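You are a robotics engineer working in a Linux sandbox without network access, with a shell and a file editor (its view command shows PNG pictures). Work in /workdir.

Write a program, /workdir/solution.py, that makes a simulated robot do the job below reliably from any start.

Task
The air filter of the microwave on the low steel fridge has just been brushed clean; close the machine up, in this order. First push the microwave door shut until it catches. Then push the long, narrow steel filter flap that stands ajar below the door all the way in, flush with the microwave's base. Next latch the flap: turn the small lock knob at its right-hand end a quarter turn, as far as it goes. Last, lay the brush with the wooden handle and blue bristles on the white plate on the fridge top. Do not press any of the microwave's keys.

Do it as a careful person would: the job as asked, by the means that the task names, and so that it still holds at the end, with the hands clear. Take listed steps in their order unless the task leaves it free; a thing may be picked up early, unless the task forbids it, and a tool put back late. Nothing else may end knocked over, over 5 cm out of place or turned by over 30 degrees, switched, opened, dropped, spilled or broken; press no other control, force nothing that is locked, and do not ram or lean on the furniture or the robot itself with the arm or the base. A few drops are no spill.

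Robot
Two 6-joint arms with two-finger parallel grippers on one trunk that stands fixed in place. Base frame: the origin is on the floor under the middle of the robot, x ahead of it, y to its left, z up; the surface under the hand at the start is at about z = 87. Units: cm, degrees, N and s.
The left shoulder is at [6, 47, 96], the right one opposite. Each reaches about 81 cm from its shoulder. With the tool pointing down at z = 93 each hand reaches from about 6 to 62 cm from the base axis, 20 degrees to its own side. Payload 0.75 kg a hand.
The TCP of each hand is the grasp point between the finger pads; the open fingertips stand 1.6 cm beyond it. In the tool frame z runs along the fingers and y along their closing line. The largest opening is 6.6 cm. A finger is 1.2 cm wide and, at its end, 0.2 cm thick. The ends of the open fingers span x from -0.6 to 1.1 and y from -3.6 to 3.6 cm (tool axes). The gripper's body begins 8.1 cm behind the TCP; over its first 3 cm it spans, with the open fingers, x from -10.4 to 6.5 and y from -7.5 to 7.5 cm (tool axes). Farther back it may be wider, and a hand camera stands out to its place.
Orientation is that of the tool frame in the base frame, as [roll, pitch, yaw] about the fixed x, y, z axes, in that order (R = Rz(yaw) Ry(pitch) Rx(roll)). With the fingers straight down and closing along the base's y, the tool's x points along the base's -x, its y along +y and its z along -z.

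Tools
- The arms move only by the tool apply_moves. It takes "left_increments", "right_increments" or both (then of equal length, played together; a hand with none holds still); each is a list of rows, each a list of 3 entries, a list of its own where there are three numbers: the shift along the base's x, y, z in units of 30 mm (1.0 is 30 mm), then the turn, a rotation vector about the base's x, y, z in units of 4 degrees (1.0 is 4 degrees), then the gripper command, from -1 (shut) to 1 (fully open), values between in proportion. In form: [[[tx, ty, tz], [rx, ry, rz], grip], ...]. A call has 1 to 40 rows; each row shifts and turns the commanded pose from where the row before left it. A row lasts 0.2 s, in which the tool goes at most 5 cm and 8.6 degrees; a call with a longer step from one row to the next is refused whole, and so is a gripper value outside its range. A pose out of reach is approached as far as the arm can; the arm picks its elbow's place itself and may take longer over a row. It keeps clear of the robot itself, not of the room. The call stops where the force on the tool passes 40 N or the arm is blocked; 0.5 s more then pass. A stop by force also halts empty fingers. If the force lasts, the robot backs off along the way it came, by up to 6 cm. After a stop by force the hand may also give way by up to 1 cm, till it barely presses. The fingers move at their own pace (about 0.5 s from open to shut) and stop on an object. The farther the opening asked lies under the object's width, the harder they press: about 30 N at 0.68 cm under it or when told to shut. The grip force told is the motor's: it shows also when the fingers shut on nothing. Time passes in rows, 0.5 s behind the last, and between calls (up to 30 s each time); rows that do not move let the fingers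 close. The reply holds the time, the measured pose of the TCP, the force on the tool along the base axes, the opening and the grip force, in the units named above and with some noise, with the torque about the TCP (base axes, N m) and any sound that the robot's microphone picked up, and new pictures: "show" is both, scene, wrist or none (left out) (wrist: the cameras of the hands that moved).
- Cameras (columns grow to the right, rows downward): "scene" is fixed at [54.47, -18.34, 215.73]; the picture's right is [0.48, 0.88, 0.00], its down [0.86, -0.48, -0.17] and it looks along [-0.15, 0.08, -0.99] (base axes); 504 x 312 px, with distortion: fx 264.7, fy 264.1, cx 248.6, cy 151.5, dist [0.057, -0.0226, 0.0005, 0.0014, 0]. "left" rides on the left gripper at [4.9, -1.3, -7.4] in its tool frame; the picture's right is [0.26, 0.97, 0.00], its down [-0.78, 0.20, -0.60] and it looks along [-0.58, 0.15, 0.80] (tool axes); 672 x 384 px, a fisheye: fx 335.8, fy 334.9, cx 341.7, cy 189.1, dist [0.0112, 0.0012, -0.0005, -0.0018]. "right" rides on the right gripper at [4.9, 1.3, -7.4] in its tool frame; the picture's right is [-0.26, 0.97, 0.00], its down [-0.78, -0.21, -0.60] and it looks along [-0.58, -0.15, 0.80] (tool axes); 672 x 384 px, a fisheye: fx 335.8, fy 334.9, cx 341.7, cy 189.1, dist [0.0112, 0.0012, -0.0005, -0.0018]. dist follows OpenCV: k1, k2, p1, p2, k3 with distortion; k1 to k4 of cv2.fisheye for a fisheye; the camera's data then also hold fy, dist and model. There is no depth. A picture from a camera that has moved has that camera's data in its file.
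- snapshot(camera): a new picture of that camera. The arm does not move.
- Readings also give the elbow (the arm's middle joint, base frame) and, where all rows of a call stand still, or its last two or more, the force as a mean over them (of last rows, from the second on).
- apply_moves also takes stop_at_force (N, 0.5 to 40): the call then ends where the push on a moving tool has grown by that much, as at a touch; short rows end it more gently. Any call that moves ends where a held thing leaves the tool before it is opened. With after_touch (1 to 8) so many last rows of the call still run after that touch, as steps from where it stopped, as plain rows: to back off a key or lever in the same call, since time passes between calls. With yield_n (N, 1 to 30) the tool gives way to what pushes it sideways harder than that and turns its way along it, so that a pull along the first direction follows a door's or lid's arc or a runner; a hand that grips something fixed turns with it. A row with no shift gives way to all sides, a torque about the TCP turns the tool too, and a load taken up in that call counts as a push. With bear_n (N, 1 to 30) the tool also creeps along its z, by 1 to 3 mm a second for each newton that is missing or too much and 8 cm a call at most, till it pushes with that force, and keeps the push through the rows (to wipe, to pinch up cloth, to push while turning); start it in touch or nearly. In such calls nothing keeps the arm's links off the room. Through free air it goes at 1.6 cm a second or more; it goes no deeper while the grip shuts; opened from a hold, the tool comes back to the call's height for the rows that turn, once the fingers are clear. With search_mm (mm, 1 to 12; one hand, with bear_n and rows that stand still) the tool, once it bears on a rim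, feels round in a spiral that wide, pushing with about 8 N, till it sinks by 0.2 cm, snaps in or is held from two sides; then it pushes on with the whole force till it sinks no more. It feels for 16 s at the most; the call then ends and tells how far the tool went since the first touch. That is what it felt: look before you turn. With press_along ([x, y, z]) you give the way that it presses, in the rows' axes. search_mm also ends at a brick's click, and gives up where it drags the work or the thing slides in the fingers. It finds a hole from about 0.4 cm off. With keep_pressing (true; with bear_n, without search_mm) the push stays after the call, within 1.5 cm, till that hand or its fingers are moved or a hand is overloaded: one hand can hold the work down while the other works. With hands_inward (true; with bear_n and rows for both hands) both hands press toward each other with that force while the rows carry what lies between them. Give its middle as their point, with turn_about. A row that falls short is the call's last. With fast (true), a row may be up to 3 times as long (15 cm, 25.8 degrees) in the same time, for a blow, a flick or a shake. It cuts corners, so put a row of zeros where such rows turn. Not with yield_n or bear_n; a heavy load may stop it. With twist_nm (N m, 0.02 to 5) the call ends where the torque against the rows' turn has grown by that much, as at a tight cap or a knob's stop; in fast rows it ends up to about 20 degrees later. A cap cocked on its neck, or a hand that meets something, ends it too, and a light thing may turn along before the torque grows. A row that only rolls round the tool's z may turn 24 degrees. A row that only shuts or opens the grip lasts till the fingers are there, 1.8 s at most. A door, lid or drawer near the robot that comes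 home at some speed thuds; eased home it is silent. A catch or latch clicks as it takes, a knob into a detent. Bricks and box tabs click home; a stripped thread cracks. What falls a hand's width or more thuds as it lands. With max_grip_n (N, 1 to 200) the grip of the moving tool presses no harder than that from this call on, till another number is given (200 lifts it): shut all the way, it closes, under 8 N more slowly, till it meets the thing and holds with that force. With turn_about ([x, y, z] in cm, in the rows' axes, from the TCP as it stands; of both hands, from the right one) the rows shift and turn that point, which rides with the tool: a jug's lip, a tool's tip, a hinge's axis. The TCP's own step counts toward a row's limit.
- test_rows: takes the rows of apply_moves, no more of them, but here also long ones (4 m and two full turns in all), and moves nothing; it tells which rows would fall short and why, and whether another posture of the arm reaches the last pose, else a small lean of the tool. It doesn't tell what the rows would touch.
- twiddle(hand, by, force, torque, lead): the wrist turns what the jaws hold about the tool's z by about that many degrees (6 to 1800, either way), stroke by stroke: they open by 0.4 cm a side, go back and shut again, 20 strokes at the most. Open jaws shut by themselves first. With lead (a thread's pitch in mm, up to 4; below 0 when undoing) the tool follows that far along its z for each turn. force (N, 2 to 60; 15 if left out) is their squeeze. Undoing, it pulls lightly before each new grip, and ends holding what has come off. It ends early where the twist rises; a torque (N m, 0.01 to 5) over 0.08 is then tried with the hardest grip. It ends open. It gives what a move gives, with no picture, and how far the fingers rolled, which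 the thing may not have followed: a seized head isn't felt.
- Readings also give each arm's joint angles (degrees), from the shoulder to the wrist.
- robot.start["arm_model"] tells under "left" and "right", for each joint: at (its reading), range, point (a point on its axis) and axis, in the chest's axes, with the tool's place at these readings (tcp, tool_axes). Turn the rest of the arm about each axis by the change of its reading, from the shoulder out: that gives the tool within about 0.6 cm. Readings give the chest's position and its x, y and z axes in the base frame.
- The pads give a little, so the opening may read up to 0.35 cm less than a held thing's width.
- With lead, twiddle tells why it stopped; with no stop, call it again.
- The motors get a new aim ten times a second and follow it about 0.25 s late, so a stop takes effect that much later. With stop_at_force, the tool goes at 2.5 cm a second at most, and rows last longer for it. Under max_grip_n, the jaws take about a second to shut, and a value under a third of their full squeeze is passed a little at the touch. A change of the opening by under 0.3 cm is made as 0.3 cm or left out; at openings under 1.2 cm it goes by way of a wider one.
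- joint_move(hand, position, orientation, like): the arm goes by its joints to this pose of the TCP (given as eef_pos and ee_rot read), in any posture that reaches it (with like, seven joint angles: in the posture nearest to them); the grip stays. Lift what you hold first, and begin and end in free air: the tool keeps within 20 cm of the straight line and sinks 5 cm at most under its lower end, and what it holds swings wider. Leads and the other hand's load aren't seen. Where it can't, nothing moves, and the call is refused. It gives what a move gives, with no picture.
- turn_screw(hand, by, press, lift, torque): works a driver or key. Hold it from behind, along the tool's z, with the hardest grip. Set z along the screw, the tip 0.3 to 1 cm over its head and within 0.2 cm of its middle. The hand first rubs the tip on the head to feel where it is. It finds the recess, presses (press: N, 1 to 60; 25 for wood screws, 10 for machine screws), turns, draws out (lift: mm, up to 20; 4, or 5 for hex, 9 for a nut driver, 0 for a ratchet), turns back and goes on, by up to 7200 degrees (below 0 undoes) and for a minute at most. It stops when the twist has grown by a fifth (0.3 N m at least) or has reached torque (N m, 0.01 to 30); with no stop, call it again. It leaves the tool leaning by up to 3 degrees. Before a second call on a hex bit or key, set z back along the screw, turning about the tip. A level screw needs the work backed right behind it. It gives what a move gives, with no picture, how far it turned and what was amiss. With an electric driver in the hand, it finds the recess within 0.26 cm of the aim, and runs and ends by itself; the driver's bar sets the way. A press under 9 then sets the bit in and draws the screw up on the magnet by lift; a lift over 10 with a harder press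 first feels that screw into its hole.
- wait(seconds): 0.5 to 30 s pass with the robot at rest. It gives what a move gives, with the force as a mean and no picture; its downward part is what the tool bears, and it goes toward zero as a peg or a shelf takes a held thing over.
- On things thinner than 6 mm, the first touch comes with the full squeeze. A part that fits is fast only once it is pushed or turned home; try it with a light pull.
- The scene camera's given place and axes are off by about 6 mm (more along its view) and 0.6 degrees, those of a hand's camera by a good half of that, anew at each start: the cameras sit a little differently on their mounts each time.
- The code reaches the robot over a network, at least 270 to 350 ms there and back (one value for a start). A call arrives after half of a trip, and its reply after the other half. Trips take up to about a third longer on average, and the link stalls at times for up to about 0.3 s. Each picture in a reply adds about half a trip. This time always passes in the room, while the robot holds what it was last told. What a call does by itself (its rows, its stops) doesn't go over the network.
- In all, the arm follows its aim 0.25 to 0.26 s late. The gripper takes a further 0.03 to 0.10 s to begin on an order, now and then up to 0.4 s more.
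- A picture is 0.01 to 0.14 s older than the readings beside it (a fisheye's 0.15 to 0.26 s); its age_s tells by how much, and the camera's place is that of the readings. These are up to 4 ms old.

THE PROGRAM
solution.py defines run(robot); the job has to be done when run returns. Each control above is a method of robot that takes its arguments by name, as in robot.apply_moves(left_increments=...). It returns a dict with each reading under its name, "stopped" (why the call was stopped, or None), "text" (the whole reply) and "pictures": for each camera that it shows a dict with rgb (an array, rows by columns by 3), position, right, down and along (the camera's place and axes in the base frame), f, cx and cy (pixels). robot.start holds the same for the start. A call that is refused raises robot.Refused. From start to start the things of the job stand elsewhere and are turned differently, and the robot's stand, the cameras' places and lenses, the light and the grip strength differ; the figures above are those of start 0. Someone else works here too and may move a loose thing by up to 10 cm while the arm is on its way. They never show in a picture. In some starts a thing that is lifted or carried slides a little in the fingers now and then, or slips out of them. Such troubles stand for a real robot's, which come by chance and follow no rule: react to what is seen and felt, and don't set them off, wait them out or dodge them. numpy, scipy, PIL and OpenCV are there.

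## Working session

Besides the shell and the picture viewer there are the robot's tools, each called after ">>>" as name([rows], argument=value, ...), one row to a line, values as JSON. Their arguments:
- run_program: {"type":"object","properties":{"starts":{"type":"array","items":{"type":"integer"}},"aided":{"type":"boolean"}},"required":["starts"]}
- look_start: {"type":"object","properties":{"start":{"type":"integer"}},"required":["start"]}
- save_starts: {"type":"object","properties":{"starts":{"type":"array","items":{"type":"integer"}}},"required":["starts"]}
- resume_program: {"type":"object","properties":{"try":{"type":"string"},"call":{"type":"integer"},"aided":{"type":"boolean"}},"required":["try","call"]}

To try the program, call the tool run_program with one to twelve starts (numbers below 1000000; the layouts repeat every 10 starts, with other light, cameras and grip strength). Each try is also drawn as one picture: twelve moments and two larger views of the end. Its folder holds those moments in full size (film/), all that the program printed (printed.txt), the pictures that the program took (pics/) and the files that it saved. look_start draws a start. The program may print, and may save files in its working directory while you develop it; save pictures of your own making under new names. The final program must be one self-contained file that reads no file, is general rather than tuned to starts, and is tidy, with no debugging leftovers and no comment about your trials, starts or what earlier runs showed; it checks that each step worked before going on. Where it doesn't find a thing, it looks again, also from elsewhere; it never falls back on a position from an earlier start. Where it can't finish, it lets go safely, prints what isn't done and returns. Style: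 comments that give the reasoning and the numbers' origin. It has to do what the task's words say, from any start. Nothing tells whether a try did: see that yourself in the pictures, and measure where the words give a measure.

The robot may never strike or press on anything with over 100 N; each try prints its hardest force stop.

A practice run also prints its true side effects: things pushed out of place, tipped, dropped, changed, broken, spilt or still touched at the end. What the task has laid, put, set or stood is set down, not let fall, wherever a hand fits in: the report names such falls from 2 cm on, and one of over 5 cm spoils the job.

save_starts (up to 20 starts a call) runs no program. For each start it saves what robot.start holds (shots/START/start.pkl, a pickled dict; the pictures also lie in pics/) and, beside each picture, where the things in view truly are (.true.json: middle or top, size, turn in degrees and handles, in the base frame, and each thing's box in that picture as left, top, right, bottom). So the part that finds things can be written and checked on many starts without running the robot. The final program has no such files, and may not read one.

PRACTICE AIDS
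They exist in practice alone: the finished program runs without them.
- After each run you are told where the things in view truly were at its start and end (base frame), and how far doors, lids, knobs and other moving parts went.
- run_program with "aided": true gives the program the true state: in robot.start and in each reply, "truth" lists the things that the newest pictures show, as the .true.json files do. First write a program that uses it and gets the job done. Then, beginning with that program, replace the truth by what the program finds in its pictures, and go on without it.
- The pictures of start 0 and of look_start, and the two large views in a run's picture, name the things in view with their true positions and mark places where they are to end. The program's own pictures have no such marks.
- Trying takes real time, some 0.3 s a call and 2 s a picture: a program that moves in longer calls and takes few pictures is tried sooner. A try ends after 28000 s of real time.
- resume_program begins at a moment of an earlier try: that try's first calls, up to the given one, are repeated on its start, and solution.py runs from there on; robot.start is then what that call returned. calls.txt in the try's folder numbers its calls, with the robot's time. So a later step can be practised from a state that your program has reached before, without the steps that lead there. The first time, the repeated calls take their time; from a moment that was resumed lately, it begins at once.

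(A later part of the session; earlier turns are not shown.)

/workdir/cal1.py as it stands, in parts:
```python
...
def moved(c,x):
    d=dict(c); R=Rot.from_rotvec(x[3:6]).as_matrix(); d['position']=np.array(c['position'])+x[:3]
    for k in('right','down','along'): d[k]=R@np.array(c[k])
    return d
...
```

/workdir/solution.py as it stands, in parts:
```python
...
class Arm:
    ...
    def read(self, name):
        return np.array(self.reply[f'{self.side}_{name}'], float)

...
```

>>> run_program(starts=[731,48267,1590,20202,315113,6774,835,97036,412348,2679,55551,703917])

```text
start 731: the program ran to its end; ended at 185 s after 95 calls; force stops 0; side effects: none; picture: runs/025_start731/film.png
truly, at the start (base frame, cm): microwave door middle [42.5, 20.7, 107.2], turned to 20.0 degrees (shut 0.0, open 105.0); air filter flap middle [44.8, 15.0, 88.6], turned to 15.0 degrees (shut 0.0, open 60.0); filter lock knob middle [37.8, -9.1, 88.7], turned to 90.0 degrees (shut 0.0, open 90.0); pastry brush middle [41.9, -25.0, 87.6], turned -55.0 degrees; side plate middle [65.2, -28.3, 88.0], turned 81.0 degrees
truly, at the end (base frame, cm): microwave door middle [49.9, 19.4, 107.2], turned to 0.0 degrees (shut 0.0, open 105.0); pastry brush middle [64.2, -28.9, 89.4], turned 19.0 degrees; side plate middle [65.2, -28.3, 88.0], turned 81.0 degrees; half power key middle [49.0, -5.2, 111.8], slid to -0.0 (shut 0.0, open 0.2); medium power key middle [49.0, -5.2, 109.7], slid to -0.0 (shut 0.0, open 0.2); full power key middle [49.0, -5.2, 107.7], slid to -0.0 (shut 0.0, open 0.2); wing dish middle [64.2, 18.4, 95.7], turned -90.0 degrees
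truly, parts that move: microwave door turns from 0 (shut) to 105 (open) degrees: 20 at the start, 0 to 20 on the way, 0 at the end; air filter flap turns from 0 (shut) to 60 (open) degrees: 15 at the start, -0 to 15 on the way, 0 at the end; filter lock knob turns from 0 (shut) to 90 (open) degrees: 90 at the start, -0 to 90 on the way, -0 at the end; number two key slides from 0 (shut) to 2 (open) mm: -0 at the start, -0 to -0 on the way, -0 at the end; number four key slides from 0 (shut) to 2 (open) mm: -0 at the start, -0 to -0 on the way, -0 at the end; number six key slides from 0 (shut) to 2 (open) mm: -0 at the start, -0 to -0 on the way, -0 at the end; number one key slides from 0 (shut) to 2 (open) mm: -0 at the start, -0 to -0 on the way, -0 at the end; number three key slides from 0 (shut) to 2 (open) mm: -0 at the start, -0 to -0 on the way, -0 at the end
The door is shut, the flap is in and latched, and the brush lies on the plate.

start 48267: the program ran to its end; ended at 162 s after 87 calls; force stops 0; side effects: none; picture: runs/025_start48267/film.png
truly, at the start (base frame, cm): microwave door middle [37.5, 20.7, 107.2], turned to 20.0 degrees (shut 0.0, open 105.0); air filter flap middle [39.8, 15.0, 88.6], turned to 15.0 degrees (shut 0.0, open 60.0); filter lock knob middle [32.8, -9.1, 88.7], turned to 90.0 degrees (shut 0.0, open 90.0); pastry brush middle [44.3, -30.7, 87.6], turned 74.0 degrees; side plate middle [63.4, -27.6, 88.0], turned 71.0 degrees; number eight key middle [44.0, -9.7, 102.5], slid to -0.0 (shut 0.0, open 0.2); number zero key middle [44.0, -9.7, 99.0], slid to -0.0 (shut 0.0, open 0.2); ten more seconds key middle [44.0, -8.6, 96.2], slid to -0.0 (shut 0.0, open 0.2); chicken wing flat middle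 [55.9, 16.8, 96.3], turned -66.0 degrees
truly, at the end (base frame, cm): microwave door middle [44.9, 19.4, 107.2], turned to 0.0 degrees (shut 0.0, open 105.0); filter lock knob middle [46.1, -11.0, 88.6], turned to -0.0 degrees (shut 0.0, open 90.0); pastry brush middle [61.8, -28.3, 89.3], turned 19.0 degrees; side plate middle [63.4, -27.6, 88.0], turned 71.0 degrees; number two key middle [44.0, -9.7, 113.1], slid to -0.0 (shut 0.0, open 0.2); number four key middle [44.0, -9.7, 109.6], slid to -0.0 (shut 0.0, open 0.2); number six key middle [44.0, -9.7, 106.1], slid to -0.0 (shut 0.0, open 0.2); number eight key middle [44.0, -9.7, 102.5], slid to -0.0 (shut 0.0, open 0.2); number zero key middle [44.0, -9.7, 99.0], slid to -0.0 (shut 0.0, open 0.2); wing dish middle [59.2, 18.4, 95.7], turned -90.0 degrees
truly, parts that move: microwave door turns from 0 (shut) to 105 (open) degrees: 20 at the start, 0 to 20 on the way, 0 at the end; air filter flap turns from 0 (shut) to 60 (open) degrees: 15 at the start, -0 to 15 on the way, 0 at the end; filter lock knob turns from 0 (shut) to 90 (open) degrees: 90 at the start, -0 to 90 on the way, -0 at the end; number eight key slides from 0 (shut) to 2 (open) mm: -0 at the start, -0 to -0 on the way, -0 at the end; number zero key slides from 0 (shut) to 2 (open) mm: -0 at the start, -0 to -0 on the way, -0 at the end; ten more seconds key slides from 0 (shut) to 2 (open) mm: -0 at the start, -0 to -0 on the way, -0 at the end; number two key slides from 0 (shut) to 2 (open) mm: -0 at the start, -0 to -0 on the way, -0 at the end; number four key slides from 0 (shut) to 2 (open) mm: -0 at the start, -0 to -0 on the way, -0 at the end
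The door is shut, the flap is in and latched, and the brush lies on the plate.

start 1590: the program ran to its end; ended at 175 s after 90 calls; force stops 0; side effects: none; picture: runs/025_start1590/film.png
truly, at the start (base frame, cm): microwave door middle [37.5, 20.7, 107.2], turned to 20.0 degrees (shut 0.0, open 105.0); air filter flap middle [39.8, 15.0, 88.6], turned to 15.0 degrees (shut 0.0, open 60.0); filter lock knob middle [32.8, -9.1, 88.7], turned to 90.0 degrees (shut 0.0, open 90.0); pastry brush middle [44.7, -24.8, 87.6], turned 60.0 degrees; side plate middle [67.2, -33.7, 88.0], turned 167.0 degrees; number nine key middle [44.0, -7.5, 99.0], slid to -0.0 (shut 0.0, open 0.2); ten more seconds key middle [44.0, -8.6, 96.2], slid to -0.0 (shut 0.0, open 0.2); start key middle [44.0, -5.2, 98.8], slid to -0.0 (shut 0.0, open 0.2); double portion key middle [44.0, -5.2, 96.2], slid to -0.0 (shut 0.0, open 0.2); chicken drumette middle [52.4, 15.6, 96.5], turned 110.0 degrees
truly, at the end (base frame, cm): microwave door middle [44.9, 19.4, 107.2], turned to 0.0 degrees (shut 0.0, open 105.0); pastry brush middle [66.2, -33.9, 89.4], turned 13.0 degrees; side plate middle [67.3, -33.7, 88.0], turned 167.0 degrees; defrost key middle [44.0, -5.2, 113.8], slid to -0.0 (shut 0.0, open 0.2); half power key middle [44.0, -5.2, 111.8], slid to -0.0 (shut 0.0, open 0.2); medium power key middle [44.0, -5.2, 109.7], slid to -0.0 (shut 0.0, open 0.2); full power key middle [44.0, -5.2, 107.7], slid to -0.0 (shut 0.0, open 0.2); ten more seconds key middle [44.0, -8.6, 96.2], slid to -0.0 (shut 0.0, open 0.2); double portion key middle [44.0, -5.2, 96.2], slid to -0.0 (shut 0.0, open 0.2); chicken drumette middle [52.4, 15.6, 96.5], turned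 110.0 degrees; wing dish middle [59.3, 18.4, 95.7], turned -90.0 degrees
truly, parts that move: microwave door turns from 0 (shut) to 105 (open) degrees: 20 at the start, 0 to 20 on the way, 0 at the end; air filter flap turns from 0 (shut) to 60 (open) degrees: 15 at the start, -0 to 15 on the way, 0 at the end; filter lock knob turns from 0 (shut) to 90 (open) degrees: 90 at the start, -0 to 90 on the way, 0.2 at the end; number nine key slides from 0 (shut) to 2 (open) mm: -0 at the start, -0 to -0 on the way, -0 at the end; ten more seconds key slides from 0 (shut) to 2 (open) mm: -0 at the start, -0 to -0 on the way, -0 at the end; start key slides from 0 (shut) to 2 (open) mm: -0 at the start, -0 to -0 on the way, -0 at the end; double portion key slides from 0 (shut) to 2 (open) mm: -0 at the start, -0 to -0 on the way, -0 at the end; number two key slides from 0 (shut) to 2 (open) mm: -0 at the start, -0 to -0 on the way, -0 at the end
The door is shut, the flap is in and latched, and the brush lies on the plate.

start 20202: the program ran to its end; ended at 186 s after 93 calls; force stops 0; side effects: none; picture: runs/025_start20202/film.png
truly, at the start (base frame, cm): microwave door middle [42.5, 20.7, 107.2], turned to 20.0 degrees (shut 0.0, open 105.0); air filter flap middle [44.8, 15.0, 88.6], turned to 15.0 degrees (shut 0.0, open 60.0); filter lock knob middle [37.8, -9.1, 88.7], turned to 90.0 degrees (shut 0.0, open 90.0); pastry brush middle [47.7, -20.8, 87.6], turned -162.0 degrees; side plate middle [73.4, -30.4, 88.0], turned -26.0 degrees; number two key middle [49.0, -9.7, 113.1], slid to -0.0 (shut 0.0, open 0.2); number four key middle [49.0, -9.7, 109.6], slid to -0.0 (shut 0.0, open 0.2); number six key middle [49.0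, -9.7, 106.1], slid to -0.0 (shut 0.0, open 0.2); number eight key middle [49.0, -9.7, 102.5], slid to -0.0 (shut 0.0, open 0.2); number zero key middle [49.0, -9.7, 99.0], slid to -0.0 (shut 0.0, open 0.2); ten more seconds key middle [49.0, -8.6, 96.2], slid to -0.0 (shut 0.0, open 0.2)
truly, at the end (base frame, cm): microwave door middle [49.9, 19.4, 107.2], turned to 0.0 degrees (shut 0.0, open 105.0); pastry brush middle [74.1, -30.1, 89.5], turned -166.0 degrees; side plate middle [73.4, -30.4, 88.0], turned -26.0 degrees; defrost key middle [49.0, -5.2, 113.8], slid to -0.0 (shut 0.0, open 0.2); half power key middle [49.0, -5.2, 111.8], slid to -0.0 (shut 0.0, open 0.2); medium power key middle [49.0, -5.2, 109.7], slid to -0.0 (shut 0.0, open 0.2); full power key middle [49.0, -5.2, 107.7], slid to -0.0 (shut 0.0, open 0.2); chicken drumette middle [57.4, 15.6, 96.5], turned 110.0 degrees; chicken wing flat middle [60.9, 16.8, 96.3], turned -66.0 degrees; wing dish middle [64.3, 18.4, 95.7], turned -90.0 degrees; chicken wing flat middle [65.3, 12.1, 96.4], turned -166.0 degrees
truly, parts that move: microwave door turns from 0 (shut) to 105 (open) degrees: 20 at the start, 0 to 20 on the way, 0 at the end; air filter flap turns from 0 (shut) to 60 (open) degrees: 15 at the start, -0 to 15 on the way, 0 at the end; filter lock knob turns from 0 (shut) to 90 (open) degrees: 90 at the start, -0 to 90 on the way, -0 at the end; number two key slides from 0 (shut) to 2 (open) mm: -0 at the start, -0 to -0 on the way, -0 at the end; number four key slides from 0 (shut) to 2 (open) mm: -0 at the start, -0 to -0 on the way, -0 at the end; number six key slides from 0 (shut) to 2 (open) mm: -0 at the start, -0 to -0 on the way, -0 at the end; number eight key slides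 from 0 (shut) to 2 (open) mm: -0 at the start, -0 to -0 on the way, -0 at the end; number zero key slides from 0 (shut) to 2 (open) mm: -0 at the start, -0 to -0 on the way, -0 at the end
The door is shut, the flap is in and latched, and the brush lies on the plate.

start 315113: the program ran to its end; ended at 174 s after 92 calls; force stops 0; side effects: none; picture: runs/025_start315113/film.png
truly, at the start (base frame, cm): microwave door middle [37.5, 20.7, 107.2], turned to 20.0 degrees (shut 0.0, open 105.0); air filter flap middle [39.8, 15.0, 88.6], turned to 15.0 degrees (shut 0.0, open 60.0); filter lock knob middle [32.8, -9.1, 88.7], turned to 90.0 degrees (shut 0.0, open 90.0); pastry brush middle [40.4, -25.9, 87.6], turned -150.0 degrees; side plate middle [65.5, -26.0, 88.0], turned 3.0 degrees; number two key middle [44.0, -9.7, 113.1], slid to -0.0 (shut 0.0, open 0.2); number four key middle [44.0, -9.7, 109.6], slid to -0.0 (shut 0.0, open 0.2); number six key middle [44.0, -9.7, 106.1], slid to -0.0 (shut 0.0, open 0.2); chicken drumette middle [55.2, 23.4, 96.4], turned 33.0 degrees; chicken wing flat middle [55.9, 16.8, 96.3], turned -66.0 degrees
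truly, at the end (base frame, cm): microwave door middle [44.9, 19.4, 107.2], turned to 0.0 degrees (shut 0.0, open 105.0); pastry brush middle [65.8, -25.8, 89.5], turned -160.0 degrees; side plate middle [65.5, -26.0, 88.0], turned 3.0 degrees; defrost key middle [44.0, -5.2, 113.8], slid to -0.0 (shut 0.0, open 0.2); half power key middle [44.0, -5.2, 111.8], slid to -0.0 (shut 0.0, open 0.2); medium power key middle [44.0, -5.2, 109.7], slid to -0.0 (shut 0.0, open 0.2); full power key middle [44.0, -5.2, 107.7], slid to -0.0 (shut 0.0, open 0.2); chicken drumette middle [55.2, 23.4, 96.4], turned 33.0 degrees; chicken wing flat middle [55.9, 16.8, 96.3], turned -66.0 degrees; chicken drumette middle [59.3, 18.6, 96.6], turned 115.0 degrees; wing dish middle [59.3, 18.4, 95.7], turned -90.0 degrees; chicken wing flat middle [60.3, 12.1, 96.4], turned -166.0 degrees
truly, parts that move: microwave door turns from 0 (shut) to 105 (open) degrees: 20 at the start, 0 to 20 on the way, 0 at the end; air filter flap turns from 0 (shut) to 60 (open) degrees: 15 at the start, -0 to 15 on the way, 0 at the end; filter lock knob turns from 0 (shut) to 90 (open) degrees: 90 at the start, -0 to 90 on the way, 0.4 at the end; number two key slides from 0 (shut) to 2 (open) mm: -0 at the start, -0 to -0 on the way, -0 at the end; number four key slides from 0 (shut) to 2 (open) mm: -0 at the start, -0 to -0 on the way, -0 at the end; number six key slides from 0 (shut) to 2 (open) mm: -0 at the start, -0 to -0 on the way, -0 at the end; number one key slides from 0 (shut) to 2 (open) mm: -0 at the start, -0 to -0 on the way, -0 at the end; number three key slides from 0 (shut) to 2 (open) mm: -0 at the start, -0 to -0 on the way, -0 at the end
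The door is shut, the flap is in and latched, and the brush lies on the plate.

start 6774: the program ran to its end; ended at 183 s after 96 calls; force stops 0; side effects: none; picture: runs/025_start6774/film.png
truly, at the start (base frame, cm): microwave door middle [42.5, 20.7, 107.2], turned to 20.0 degrees (shut 0.0, open 105.0); air filter flap middle [44.8, 15.0, 88.6], turned to 15.0 degrees (shut 0.0, open 60.0); filter lock knob middle [37.8, -9.1, 88.7], turned to 90.0 degrees (shut 0.0, open 90.0); pastry brush middle [43.8, -25.9, 87.6], turned 93.0 degrees; side plate middle [66.8, -26.9, 88.0], turned 84.0 degrees; half power key middle [49.0, -5.2, 111.8], slid to -0.0 (shut 0.0, open 0.2); medium power key middle [49.0, -5.2, 109.7], slid to -0.0 (shut 0.0, open 0.2); full power key middle [49.0, -5.2, 107.7], slid to -0.0 (shut 0.0, open 0.2); ten more seconds key middle [49.0, -8.6, 96.2], slid to -0.0 (shut 0.0, open 0.2)
truly, at the end (base frame, cm): microwave door middle [49.9, 19.4, 107.2], turned to 0.0 degrees (shut 0.0, open 105.0); pastry brush middle [65.7, -27.4, 89.4], turned 18.0 degrees; side plate middle [66.9, -26.9, 88.0], turned 84.0 degrees; defrost key middle [49.0, -5.2, 113.8], slid to -0.0 (shut 0.0, open 0.2); half power key middle [49.0, -5.2, 111.8], slid to -0.0 (shut 0.0, open 0.2); medium power key middle [49.0, -5.2, 109.7], slid to -0.0 (shut 0.0, open 0.2); full power key middle [49.0, -5.2, 107.7], slid to -0.0 (shut 0.0, open 0.2); ten more seconds key middle [49.0, -8.6, 96.2], slid to -0.0 (shut 0.0, open 0.2); chicken wing flat middle [60.9, 16.8, 96.3], turned -66.0 degrees; wing dish middle [64.2, 18.4, 95.7], turned -90.0 degrees; chicken wing flat middle [65.3, 12.1, 96.4], turned -166.0 degrees
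truly, parts that move: microwave door turns from 0 (shut) to 105 (open) degrees: 20 at the start, 0 to 20 on the way, 0 at the end; air filter flap turns from 0 (shut) to 60 (open) degrees: 15 at the start, 0 to 15 on the way, 0 at the end; filter lock knob turns from 0 (shut) to 90 (open) degrees: 90 at the start, -0 to 90 on the way, 0.2 at the end; half power key slides from 0 (shut) to 2 (open) mm: -0 at the start, -0 to -0 on the way, -0 at the end; medium power key slides from 0 (shut) to 2 (open) mm: -0 at the start, -0 to -0 on the way, -0 at the end; full power key slides from 0 (shut) to 2 (open) mm: -0 at the start, -0 to -0 on the way, -0 at the end; ten more seconds key slides from 0 (shut) to 2 (open) mm: -0 at the start, -0 to -0 on the way, -0 at the end; number two key slides from 0 (shut) to 2 (open) mm: -0 at the start, -0 to -0 on the way, -0 at the end
The door is shut, the flap is in and latched, and the brush lies on the plate.

start 835: the program ran to its end; ended at 193 s after 98 calls; force stops 0; side effects: none; picture: runs/025_start835/film.png
truly, at the start (base frame, cm): microwave door middle [47.5, 20.7, 107.2], turned to 20.0 degrees (shut 0.0, open 105.0); air filter flap middle [49.8, 15.0, 88.6], turned to 15.0 degrees (shut 0.0, open 60.0); filter lock knob middle [42.8, -9.1, 88.7], turned to 90.0 degrees (shut 0.0, open 90.0); pastry brush middle [53.6, -33.1, 87.6], turned 117.0 degrees; side plate middle [76.4, -34.0, 88.0], turned 179.0 degrees; number two key middle [54.0, -9.7, 113.1], slid to -0.0 (shut 0.0, open 0.2); number four key middle [54.0, -9.7, 109.6], slid to -0.0 (shut 0.0, open 0.2); number one key middle [54.0, -7.5, 113.1], slid to -0.0 (shut 0.0, open 0.2); number three key middle [54.0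, -7.5, 109.6], slid to -0.0 (shut 0.0, open 0.2); number six key middle [54.0, -9.7, 106.1], slid to -0.0 (shut 0.0, open 0.2); number five key middle [54.0, -7.5, 106.1], slid to -0.0 (shut 0.0, open 0.2); number eight key middle [54.0, -9.7, 102.5], slid to -0.0 (shut 0.0, open 0.2); number zero key middle [54.0, -9.7, 99.0], slid to -0.0 (shut 0.0, open 0.2); ten more seconds key middle [54.0, -8.6, 96.2], slid to -0.0 (shut 0.0, open 0.2)
truly, at the end (base frame, cm): microwave door middle [54.9, 19.4, 107.2], turned to 0.0 degrees (shut 0.0, open 105.0); pastry brush middle [76.9, -34.1, 89.5], turned -169.0 degrees; side plate middle [76.4, -34.0, 88.0], turned 179.0 degrees; number two key middle [54.0, -9.7, 113.1], slid to -0.0 (shut 0.0, open 0.2); number four key middle [54.0, -9.7, 109.6], slid to -0.0 (shut 0.0, open 0.2); number one key middle [54.0, -7.5, 113.1], slid to -0.0 (shut 0.0, open 0.2); number three key middle [54.0, -7.5, 109.6], slid to -0.0 (shut 0.0, open 0.2); number six key middle [54.0, -9.7, 106.1], slid to -0.0 (shut 0.0, open 0.2); defrost key middle [54.0, -5.2, 113.8], slid to -0.0 (shut 0.0, open 0.2); number five key middle [54.0, -7.5, 106.1], slid to -0.0 (shut 0.0, open 0.2); medium power key middle [54.0, -5.2, 109.7], slid to -0.0 (shut 0.0, open 0.2); number eight key middle [54.0, -9.7, 102.5], slid to -0.0 (shut 0.0, open 0.2); full power key middle [54.0, -5.2, 107.7], slid to -0.0 (shut 0.0, open 0.2); ten more seconds key middle [54.0, -8.6, 96.2], slid to -0.0 (shut 0.0, open 0.2); chicken wing flat middle [65.9, 16.8, 96.3], turned -66.0 degrees; wing dish middle [69.3, 18.4, 95.7], turned -90.0 degrees
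truly, parts that move: microwave door turns from 0 (shut) to 105 (open) degrees: 20 at the start, -0 to 20 on the way, 0 at the end; air filter flap turns from 0 (shut) to 60 (open) degrees: 15 at the start, 0 to 15 on the way, 0 at the end; filter lock knob turns from 0 (shut) to 90 (open) degrees: 90 at the start, -0 to 90 on the way, -0 at the end; number two key slides from 0 (shut) to 2 (open) mm: -0 at the start, -0 to -0 on the way, -0 at the end; number four key slides from 0 (shut) to 2 (open) mm: -0 at the start, -0 to -0 on the way, -0 at the end; number one key slides from 0 (shut) to 2 (open) mm: -0 at the start, -0 to -0 on the way, -0 at the end; number three key slides from 0 (shut) to 2 (open) mm: -0 at the start, -0 to -0 on the way, -0 at the end; number six key slides from 0 (shut) to 2 (open) mm: -0 at the start, -0 to -0 on the way, -0 at the end
The door is shut, the flap is in and latched, and the brush lies on the plate.

start 97036: the program ran to its end; ended at 198 s after 103 calls; force stops 0; side effects: none; picture: runs/025_start97036/film.png
truly, at the start (base frame, cm): microwave door middle [42.5, 15.7, 107.2], turned to 20.0 degrees (shut 0.0, open 105.0); air filter flap middle [44.8, 10.0, 88.6], turned to 15.0 degrees (shut 0.0, open 60.0); filter lock knob middle [37.8, -14.1, 88.7], turned to 90.0 degrees (shut 0.0, open 90.0); pastry brush middle [40.2, -34.1, 87.6], turned 44.0 degrees; side plate middle [65.5, -38.8, 88.0], turned 96.0 degrees; number two key middle [49.0, -14.7, 113.1], slid to -0.0 (shut 0.0, open 0.2); number four key middle [49.0, -14.7, 109.6], slid to -0.0 (shut 0.0, open 0.2); number one key middle [49.0, -12.4, 113.1], slid to -0.0 (shut 0.0, open 0.2); number three key middle [49.0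, -12.4, 109.6], slid to -0.0 (shut 0.0, open 0.2); number six key middle [49.0, -14.7, 106.1], slid to -0.0 (shut 0.0, open 0.2); number five key middle [49.0, -12.4, 106.1], slid to -0.0 (shut 0.0, open 0.2); number eight key middle [49.0, -14.7, 102.5], slid to -0.0 (shut 0.0, open 0.2); number seven key middle [49.0, -12.4, 102.5], slid to -0.0 (shut 0.0, open 0.2); number zero key middle [49.0, -14.7, 99.0], slid to -0.0 (shut 0.0, open 0.2); number nine key middle [49.0, -12.4, 99.0], slid to -0.0 (shut 0.0, open 0.2); ten more seconds key middle [49.0, -13.6, 96.2], slid to -0.0 (shut 0.0, open 0.2)
truly, at the end (base frame, cm): microwave door middle [49.9, 14.4, 107.2], turned to 0.0 degrees (shut 0.0, open 105.0); pastry brush middle [64.8, -39.3, 89.5], turned 8.0 degrees; side plate middle [65.5, -38.8, 88.0], turned 96.0 degrees; half power key middle [49.0, -10.2, 111.8], slid to -0.0 (shut 0.0, open 0.2); medium power key middle [49.0, -10.2, 109.7], slid to -0.0 (shut 0.0, open 0.2); full power key middle [49.0, -10.2, 107.7], slid to -0.0 (shut 0.0, open 0.2); time key middle [49.0, -10.2, 104.9], slid to -0.0 (shut 0.0, open 0.2); chicken wing flat middle [60.9, 11.8, 96.3], turned -66.0 degrees; wing dish middle [64.2, 13.4, 95.7], turned -90.0 degrees; chicken wing flat middle [65.3, 7.1, 96.4], turned -166.0 degrees
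truly, parts that move: microwave door turns from 0 (shut) to 105 (open) degrees: 20 at the start, 0 to 20 on the way, 0 at the end; air filter flap turns from 0 (shut) to 60 (open) degrees: 15 at the start, -0 to 15 on the way, 0 at the end; filter lock knob turns from 0 (shut) to 90 (open) degrees: 90 at the start, -0 to 90 on the way, -0 at the end; number two key slides from 0 (shut) to 2 (open) mm: -0 at the start, -0 to -0 on the way, -0 at the end; number four key slides from 0 (shut) to 2 (open) mm: -0 at the start, -0 to -0 on the way, -0 at the end; number one key slides from 0 (shut) to 2 (open) mm: -0 at the start, -0 to -0 on the way, -0 at the end; number three key slides from 0 (shut) to 2 (open) mm: -0 at the start, -0 to -0 on the way, -0 at the end; number six key slides from 0 (shut) to 2 (open) mm: -0 at the start, -0 to -0 on the way, -0 at the end
Once more: the brush is not where it was.
The door is shut, the flap is in and latched, and the brush lies on the plate.

start 412348: the program ran to its end; ended at 207 s after 109 calls; force stops 0; side effects: none; picture: runs/025_start412348/film.png
truly, at the start (base frame, cm): microwave door middle [42.5, 20.7, 107.2], turned to 20.0 degrees (shut 0.0, open 105.0); air filter flap middle [44.8, 15.0, 88.6], turned to 15.0 degrees (shut 0.0, open 60.0); filter lock knob middle [37.8, -9.1, 88.7], turned to 90.0 degrees (shut 0.0, open 90.0); pastry brush middle [39.3, -25.9, 87.6], turned -74.0 degrees; side plate middle [64.2, -30.8, 88.0], turned -112.0 degrees; number two key middle [49.0, -9.7, 113.1], slid to -0.0 (shut 0.0, open 0.2); number four key middle [49.0, -9.7, 109.6], slid to -0.0 (shut 0.0, open 0.2); number six key middle [49.0, -9.7, 106.1], slid to -0.0 (shut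 0.0, open 0.2); number eight key middle [49.0, -9.7, 102.5], slid to -0.0 (shut 0.0, open 0.2); number zero key middle [49.0, -9.7, 99.0], slid to -0.0 (shut 0.0, open 0.2); ten more seconds key middle [49.0, -8.6, 96.2], slid to -0.0 (shut 0.0, open 0.2); double portion key middle [49.0, -5.2, 96.2], slid to -0.0 (shut 0.0, open 0.2)
truly, at the end (base frame, cm): microwave door middle [49.9, 19.4, 107.2], turned to 0.0 degrees (shut 0.0, open 105.0); pastry brush middle [64.6, -30.5, 89.5], turned -164.0 degrees; side plate middle [64.2, -30.8, 88.0], turned -112.0 degrees; defrost key middle [49.0, -5.2, 113.8], slid to -0.0 (shut 0.0, open 0.2); half power key middle [49.0, -5.2, 111.8], slid to -0.0 (shut 0.0, open 0.2); medium power key middle [49.0, -5.2, 109.7], slid to -0.0 (shut 0.0, open 0.2); full power key middle [49.0, -5.2, 107.7], slid to -0.0 (shut 0.0, open 0.2); double portion key middle [49.0, -5.2, 96.2], slid to -0.0 (shut 0.0, open 0.2); chicken drumette middle [64.3, 18.6, 96.6], turned 115.0 degrees; wing dish middle [64.3, 18.4, 95.7], turned -90.0 degrees
truly, parts that move: microwave door turns from 0 (shut) to 105 (open) degrees: 20 at the start, 0 to 20 on the way, 0 at the end; air filter flap turns from 0 (shut) to 60 (open) degrees: 15 at the start, -0 to 15 on the way, 0 at the end; filter lock knob turns from 0 (shut) to 90 (open) degrees: 90 at the start, -0 to 90 on the way, -0 at the end; number two key slides from 0 (shut) to 2 (open) mm: -0 at the start, -0 to -0 on the way, -0 at the end; number four key slides from 0 (shut) to 2 (open) mm: -0 at the start, -0 to -0 on the way, -0 at the end; number six key slides from 0 (shut) to 2 (open) mm: -0 at the start, -0 to -0 on the way, -0 at the end; number eight key slides from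 0 (shut) to 2 (open) mm: -0 at the start, -0 to -0 on the way, -0 at the end; number zero key slides from 0 (shut) to 2 (open) mm: -0 at the start, -0 to -0 on the way, -0 at the end
Once more: the brush is not where it was.
The door is shut, the flap is in and latched, and the brush lies on the plate.

start 2679: the program ran to its end; ended at 165 s after 87 calls; force stops 0; side effects: none; picture: runs/025_start2679/film.png
truly, at the start (base frame, cm): microwave door middle [37.5, 20.7, 107.2], turned to 20.0 degrees (shut 0.0, open 105.0); air filter flap middle [39.8, 15.0, 88.6], turned to 15.0 degrees (shut 0.0, open 60.0); filter lock knob middle [32.8, -9.1, 88.7], turned to 90.0 degrees (shut 0.0, open 90.0); pastry brush middle [33.5, -17.8, 87.6], turned -66.0 degrees; side plate middle [61.2, -33.9, 88.0], turned -74.0 degrees; number one key middle [44.0, -7.4, 113.1], slid to -0.0 (shut 0.0, open 0.2); defrost key middle [44.0, -5.2, 113.8], slid to -0.0 (shut 0.0, open 0.2); half power key middle [44.0, -5.2, 111.8], slid to -0.0 (shut 0.0, open 0.2); medium power key middle [44.0, -5.2, 109.7], slid to -0.0 (shut 0.0, open 0.2)
truly, at the end (base frame, cm): microwave door middle [44.9, 19.4, 107.2], turned to 0.0 degrees (shut 0.0, open 105.0); pastry brush middle [59.9, -34.2, 89.4], turned 16.0 degrees; side plate middle [61.3, -33.9, 88.0], turned -74.0 degrees; defrost key middle [44.0, -5.2, 113.8], slid to -0.0 (shut 0.0, open 0.2); half power key middle [44.0, -5.2, 111.8], slid to -0.0 (shut 0.0, open 0.2); medium power key middle [44.0, -5.2, 109.7], slid to -0.0 (shut 0.0, open 0.2); chicken drumette middle [59.3, 18.6, 96.6], turned 115.0 degrees; wing dish middle [59.2, 18.4, 95.7], turned -90.0 degrees; chicken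 wing flat middle [62.8, 19.6, 96.5], turned -70.0 degrees
truly, parts that move: microwave door turns from 0 (shut) to 105 (open) degrees: 20 at the start, 0 to 20 on the way, 0 at the end; air filter flap turns from 0 (shut) to 60 (open) degrees: 15 at the start, -0 to 15 on the way, 0 at the end; filter lock knob turns from 0 (shut) to 90 (open) degrees: 90 at the start, -0 to 90 on the way, 0.3 at the end; number one key slides from 0 (shut) to 2 (open) mm: -0 at the start, -0 to -0 on the way, -0 at the end; defrost key slides from 0 (shut) to 2 (open) mm: -0 at the start, -0 to -0 on the way, -0 at the end; half power key slides from 0 (shut) to 2 (open) mm: -0 at the start, -0 to -0 on the way, -0 at the end; medium power key slides from 0 (shut) to 2 (open) mm: -0 at the start, -0 to -0 on the way, -0 at the end; number two key slides from 0 (shut) to 2 (open) mm: -0 at the start, -0 to -0 on the way, -0 at the end
The door is shut, the flap is in and latched, and the brush lies on the plate.

start 55551: the program ran to its end; ended at 205 s after 102 calls; force stops 0; side effects: none; picture: runs/025_start55551/film.png
truly, at the start (base frame, cm): microwave door middle [42.5, 20.7, 107.2], turned to 20.0 degrees (shut 0.0, open 105.0); air filter flap middle [44.8, 15.0, 88.6], turned to 15.0 degrees (shut 0.0, open 60.0); filter lock knob middle [37.8, -9.1, 88.7], turned to 90.0 degrees (shut 0.0, open 90.0); pastry brush middle [41.9, -25.0, 87.6], turned -55.0 degrees; side plate middle [65.2, -28.3, 88.0], turned 81.0 degrees; chicken drumette middle [60.2, 23.4, 96.4], turned 33.0 degrees
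truly, at the end (base frame, cm): microwave door middle [49.9, 19.4, 107.2], turned to 0.0 degrees (shut 0.0, open 105.0); pastry brush middle [63.5, -28.9, 89.3], turned 19.0 degrees; side plate middle [65.3, -28.3, 88.0], turned 81.0 degrees; defrost key middle [49.0, -5.2, 113.8], slid to -0.0 (shut 0.0, open 0.2); full power key middle [49.0, -5.2, 107.7], slid to -0.0 (shut 0.0, open 0.2); chicken drumette middle [60.2, 23.4, 96.4], turned 33.0 degrees; wing dish middle [64.3, 18.4, 95.7], turned -90.0 degrees
truly, parts that move: microwave door turns from 0 (shut) to 105 (open) degrees: 20 at the start, -0 to 20 on the way, 0 at the end; air filter flap turns from 0 (shut) to 60 (open) degrees: 15 at the start, 0 to 15 on the way, 0 at the end; filter lock knob turns from 0 (shut) to 90 (open) degrees: 90 at the start, -0 to 90 on the way, 0 at the end; number two key slides from 0 (shut) to 2 (open) mm: -0 at the start, -0 to -0 on the way, -0 at the end; number four key slides from 0 (shut) to 2 (open) mm: -0 at the start, -0 to -0 on the way, -0 at the end; number six key slides from 0 (shut) to 2 (open) mm: -0 at the start, -0 to -0 on the way, -0 at the end; number one key slides from 0 (shut) to 2 (open) mm: -0 at the start, -0 to -0 on the way, -0 at the end; number three key slides from 0 (shut) to 2 (open) mm: -0 at the start, -0 to -0 on the way, -0 at the end
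Once more: the brush is not where it was.
The door is shut, the flap is in and latched, and the brush lies on the plate.

start 703917: the program ran to its end; ended at 181 s after 98 calls; force stops 0; side effects: none; picture: runs/025_start703917/film.png
truly, at the start (base frame, cm): microwave door middle [37.5, 20.7, 107.2], turned to 20.0 degrees (shut 0.0, open 105.0); air filter flap middle [39.8, 15.0, 88.6], turned to 15.0 degrees (shut 0.0, open 60.0); filter lock knob middle [32.8, -9.1, 88.7], turned to 90.0 degrees (shut 0.0, open 90.0); pastry brush middle [44.3, -30.7, 87.6], turned 74.0 degrees; side plate middle [63.4, -27.6, 88.0], turned 71.0 degrees; number two key middle [44.0, -9.7, 113.1], slid to -0.0 (shut 0.0, open 0.2); number four key middle [44.0, -9.7, 109.6], slid to -0.0 (shut 0.0, open 0.2); number six key middle [44.0, -9.7, 106.1], slid to -0.0 (shut 0.0, open 0.2); number eight key middle [44.0, -9.7, 102.5], slid to -0.0 (shut 0.0, open 0.2); number zero key middle [44.0, -9.7, 99.0], slid to -0.0 (shut 0.0, open 0.2); ten more seconds key middle [44.0, -8.6, 96.2], slid to -0.0 (shut 0.0, open 0.2); chicken drumette middle [52.4, 15.7, 96.5], turned 110.0 degrees; chicken wing flat middle [55.9, 16.8, 96.3], turned -66.0 degrees
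truly, at the end (base frame, cm): microwave door middle [44.9, 19.4, 107.2], turned to 0.0 degrees (shut 0.0, open 105.0); pastry brush middle [62.3, -28.0, 89.4], turned 20.0 degrees; side plate middle [63.5, -27.6, 88.0], turned 71.0 degrees; time key middle [44.0, -5.2, 104.9], slid to -0.0 (shut 0.0, open 0.2); stop key middle [44.0, -5.2, 102.1], slid to -0.0 (shut 0.0, open 0.2); chicken drumette middle [59.3, 18.6, 96.6], turned 115.0 degrees; wing dish middle [59.2, 18.4, 95.7], turned -90.0 degrees
truly, parts that move: microwave door turns from 0 (shut) to 105 (open) degrees: 20 at the start, -0 to 20 on the way, 0 at the end; air filter flap turns from 0 (shut) to 60 (open) degrees: 15 at the start, -0 to 15 on the way, 0 at the end; filter lock knob turns from 0 (shut) to 90 (open) degrees: 90 at the start, -0 to 90 on the way, 0 at the end; number two key slides from 0 (shut) to 2 (open) mm: -0 at the start, -0 to -0 on the way, -0 at the end; number four key slides from 0 (shut) to 2 (open) mm: -0 at the start, -0 to -0 on the way, -0 at the end; number six key slides from 0 (shut) to 2 (open) mm: -0 at the start, -0 to -0 on the way, -0 at the end; number eight key slides from 0 (shut) to 2 (open) mm: -0 at the start, -0 to -0 on the way, -0 at the end; number zero key slides from 0 (shut) to 2 (open) mm: -0 at the start, -0 to -0 on the way, -0 at the end
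The door is shut, the flap is in and latched, and the brush lies on the plate.
```

```bash
cd /workdir && md5sum solution.py final_v2.py runs/02[345]_*/solution.py | cut -d' ' -f1 | sort | uniq -c; python3 - <<'X'
from PIL import Image, ImageDraw
import glob, numpy as np
ds=sorted(glob.glob('runs/025_start*'))
W=Image.new('RGB',(4*400,3*250))
for i,d in enumerate(ds):
    im=Image.open(d+'/film.png').convert('RGB')
    c=im.crop((0,600,640,1000)).resize((400,250))
    ImageDraw.Draw(c).text((4,4),d.split('start')[1],fill='red')
    W.paste(c,((i%4)*400,(i//4)*250))
W.save('pics/ends025.png')
ds=[d for d in sorted(glob.glob('runs/02[345]_start*')) if 'not where' in open(d+'/printed.txt').read()]
print(ds)
W=Image.new('RGB',(4*400,2*250))
for i,d in enumerate(ds):
    f=sorted(glob.glob(d+'/pics/*scene*.png'))
    print(d,[x.split('/')[-1] for x in f])
    f=[x for x in f if not x.split('/')[-1].startswith('000')]
    a,b=(np.asarray(Image.open(x).convert('RGB'),float) for x in f[:2])
    c=Image.fromarray(((a+b)/2).astype('uint8')).resize((400,250))
    ImageDraw.Draw(c).text((4,4),d.split('start')[1],fill='red')
    W.paste(c,((i%4)*400,(i//4)*250))
W.save('pics/moved.png')
X
```

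```text
     29 a5de7fd27dd6fc613c4fb7d241875a22
['runs/023_start25005', 'runs/023_start386', 'runs/023_start7262', 'runs/024_start661237', 'runs/025_start412348', 'runs/025_start55551', 'runs/025_start97036']
runs/023_start25005 ['000_scene.png', '076_scene.png', '089_scene.png', '107_scene.png', '110_scene.png', '113_scene.png', '129_scene.png']
runs/023_start386 ['000_scene.png', '071_scene.png', '084_scene.png', '102_scene.png', '105_scene.png', '108_scene.png', '123_scene.png']
runs/023_start7262 ['000_scene.png', '074_scene.png', '084_scene.png', '102_scene.png', '105_scene.png', '108_scene.png', '121_scene.png']
runs/024_start661237 ['000_scene.png', '079_scene.png', '091_scene.png', '109_scene.png', '112_scene.png', '115_scene.png', '129_scene.png']
runs/025_start412348 ['000_scene.png', '078_scene.png', '090_scene.png', '108_scene.png', '111_scene.png', '114_scene.png', '117_scene.png', '132_scene.png']
runs/025_start55551 ['000_scene.png', '075_scene.png', '088_scene.png', '106_scene.png', '109_scene.png', '112_scene.png', '126_scene.png']
runs/025_start97036 ['000_scene.png', '077_scene.png', '089_scene.png', '107_scene.png', '110_scene.png', '113_scene.png', '126_scene.png']
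```

View /workdir/pics/ends025.png

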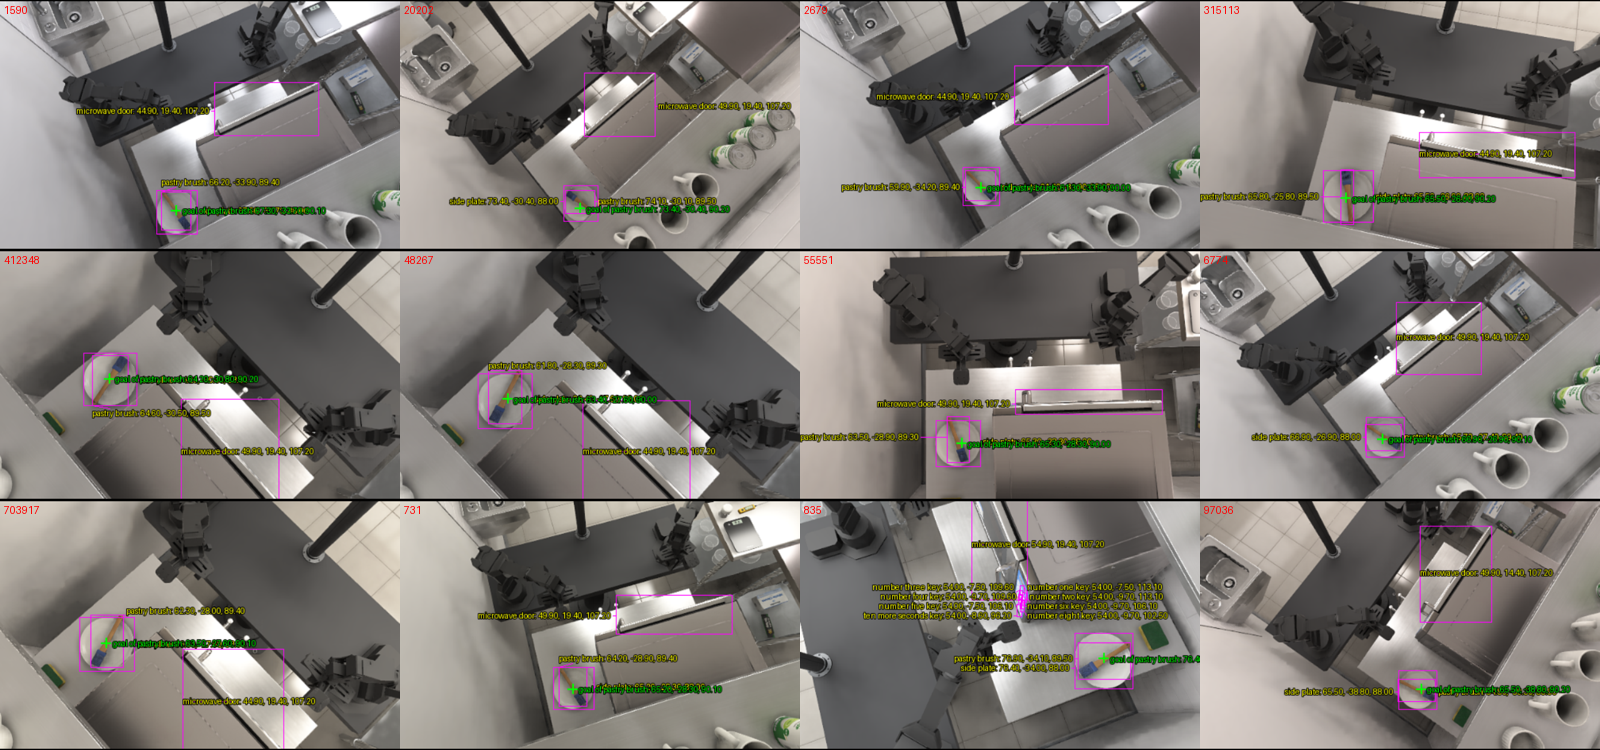

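View /workdir/pics/moved.png

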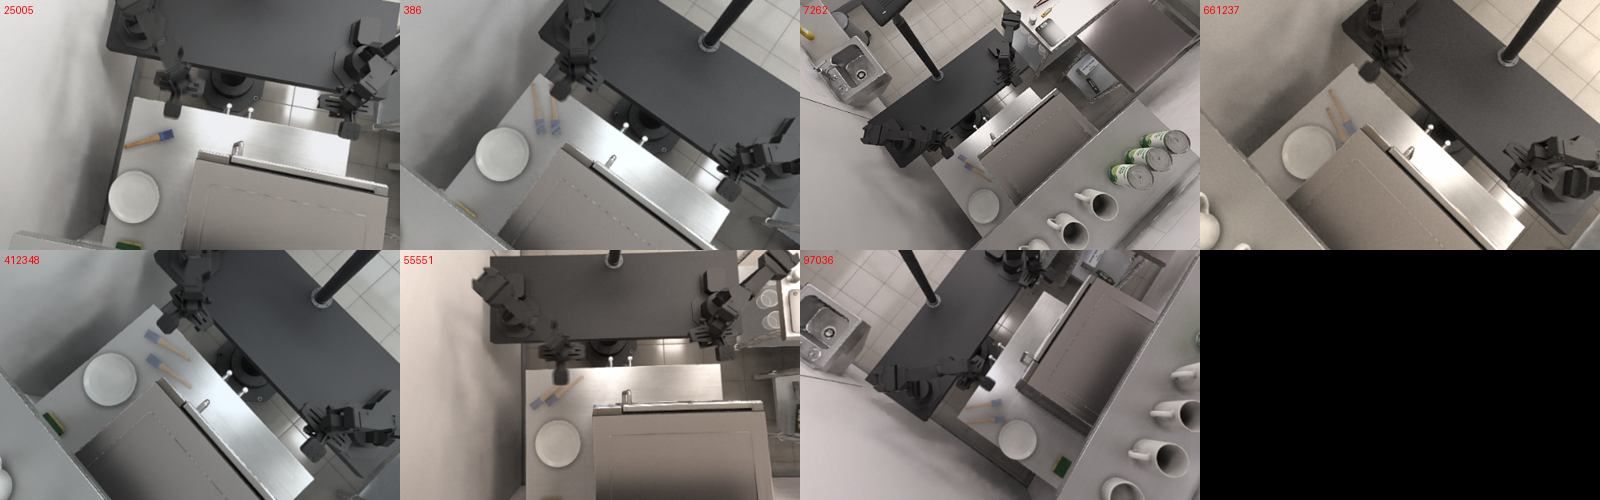

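```bash
cd /workdir && ls runs/023_start25005/pics | sed -n '1,400p' | grep png | tr '\n' ' '; cat sheet.py | head -20; python3 sheet.py runs/023_start25005 74 100 s25005 right; ls pics | grep s25005; cat runs/023_start25005/pics/075_right.json | head -40
```

```text
000_left.png 000_right.png 000_scene.png 002_right.png 006_right.png 017_right.png 021_right.png 031_right.png 035_right.png 037_right.png 044_right.png 051_right.png 059_right.png 067_right.png 070_right.png 075_right.png 076_scene.png 078_right.png 081_right.png 088_right.png 089_scene.png 091_right.png 094_right.png 096_right.png 106_right.png 107_scene.png 109_right.png 110_scene.png 112_right.png 113_scene.png 128_right.png 129_scene.png import sys,glob
from PIL import Image, ImageDraw
d,lo,hi=sys.argv[1],int(sys.argv[2]),int(sys.argv[3])
fs=[f for f in sorted(glob.glob(f'/workdir/runs/{d}/pics/*.png')) if lo<=int(f.split('/')[-1][:3])<=hi and (len(sys.argv)<6 or sys.argv[5] in f)]
W,H=384,220
n=4; im=Image.new('RGB',(W*n,H*((len(fs)+n-1)//n)))
for k,f in enumerate(fs):
    t=Image.open(f).convert('RGB').resize((W,H)); ImageDraw.Draw(t).text((3,3),f.split('/')[-1],fill=(255,255,0)); im.paste(t,(k%n*W,k//n*H))
im.save(f'/workdir/pics/{sys.argv[4]}.png')
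{"position": [30.51, -19.99, 122.29], "right": [0.2409, 0.9704, -0.0102], "down": [0.7351, -0.1756, 0.6547], "along": [0.6336, -0.1652, -0.7558], "f": 335.8, "cx": 341.7, "cy": 189.1, "fy": 334.9, "dist": [0.0112, 0.0012, -0.0005, -0.0018], "model": "fisheye", "age_s": 0.189}Traceback (most recent call last):
    fh = fp.fileno()
         ^^^^^^^^^
AttributeError: '_idat' object has no attribute 'fileno'

During handling of the above exception, another exception occurred:

Traceback (most recent call last):
  File "/workdir/sheet.py", line 9, in <module>
    im.save(f'/workdir/pics/{sys.argv[4]}.png')
    ~~~~~~~^^^^^^^^^^^^^^^^^^^^^^^^^^^^^^^^^^^^
ValueError: cannot write empty image
```

```bash
cd /workdir && python3 sheet.py 023_start25005 74 106 s25005 right
```

```text
(no output)
```

View /workdir/pics/s25005.png

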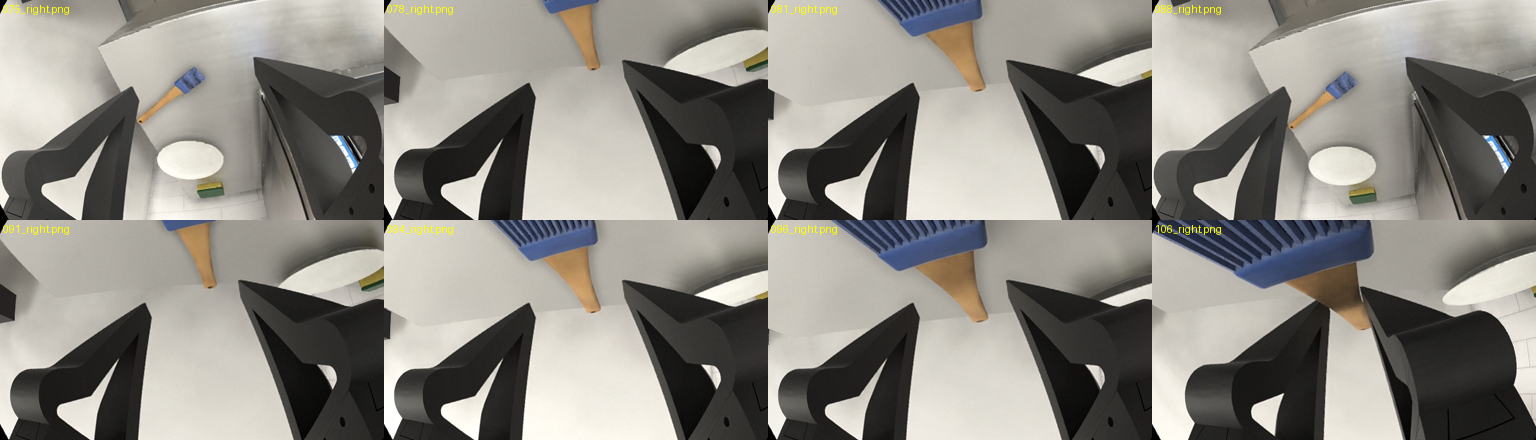

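>>> save_starts(starts=[25005])

```text
shots/25005: start.pkl, pics/000_scene.true.json, pics/000_right.true.json, pics/000_left.true.json
```

```bash
cd /workdir && cat lg.py | head -20; cat src/dev.py; ls shots/25005 2>/dev/null
```

```text
import sys,pickle,glob,numpy as np,cv2
sys.path.insert(0,'/workdir/src'); sys.path.insert(0,'/workdir')
from PIL import Image
np.set_printoptions(precision=2,suppress=True,linewidth=190)
def LG(run,s=''): return pickle.load(open(sorted(glob.glob(f'/workdir/runs/{int(run):03d}_start{s or (0 if s==0 else "*")}/log.pkl'))[0],'rb'))
def grid(ims,cols,out='/workdir/pics/a.png'):
    h=max(i.shape[0] for i in ims); w=max(i.shape[1] for i in ims); M=np.zeros((h*((len(ims)+cols-1)//cols),w*cols,3),np.uint8)
    for k,i in enumerate(ims):
        if i.ndim==2: i=np.dstack([i]*3)
        M[(k//cols)*h:(k//cols)*h+i.shape[0],(k%cols)*w:(k%cols)*w+i.shape[1]]=np.clip(i,0,255)
    Image.fromarray(M).save(out)
class Fake:
    def __init__(s,lg): s.start=lg[0][3]
def src(*names):
    return ''.join(open(f'/workdir/src/{n}.py').read() for n in names)
def hand_at(G,lg,i):
    "Hand as it was at log entry i (needs a dev mark at or before i)"
    h=G['Hand'](Fake(lg)); h.arm.reply=lg[i][3]; h.picture=lg[i][3]['pictures'].get('right')
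    d=[e[3]['dev'] for e in lg[:i+1] if 'dev' in e[3]][-1]; h.state=d['state'].copy(); h.mount_shift=d['shift']; h.cov=d['cov']; h.fixed_at=h.arm.pose; return h
def truth(r,name):


# ---- development only
import pickle, sys
np.set_printoptions(precision=2, suppress=True, linewidth=170)
LOG = []
TAG = ['']
def tag(t): TAG[0] = t
def things(r):
    t = r.get('truth', [])
    return t['things'] if isinstance(t, dict) else t
def T(r, name):
    for t in things(r):
        if t['name'] == name: return t
class Spy:
    def __init__(s, robot):
        s.robot = robot; s.start = robot.start; s.Refused = robot.Refused; s.last = robot.start
        LOG.append(('start', 'start', {}, robot.start))
    def __getattr__(s, name):
        def call(**kw):
            r = getattr(s.robot, name)(**kw); s.last = r
            f = sys._getframe(1); names = []
            while f and f.f_code.co_name != 'run': names.append(f.f_code.co_name); f = f.f_back
            LOG.append((TAG[0] + ' ' + '/'.join(reversed(names)), name, kw, r)); return r
        return call
_run = run
def run(robot):
    try: _run(Spy(robot))
    finally: pickle.dump(LOG, open('log.pkl', 'wb')); open('notes.txt', 'w').write('\n'.join(NOTES) + '\n')
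pics
start.pkl
```

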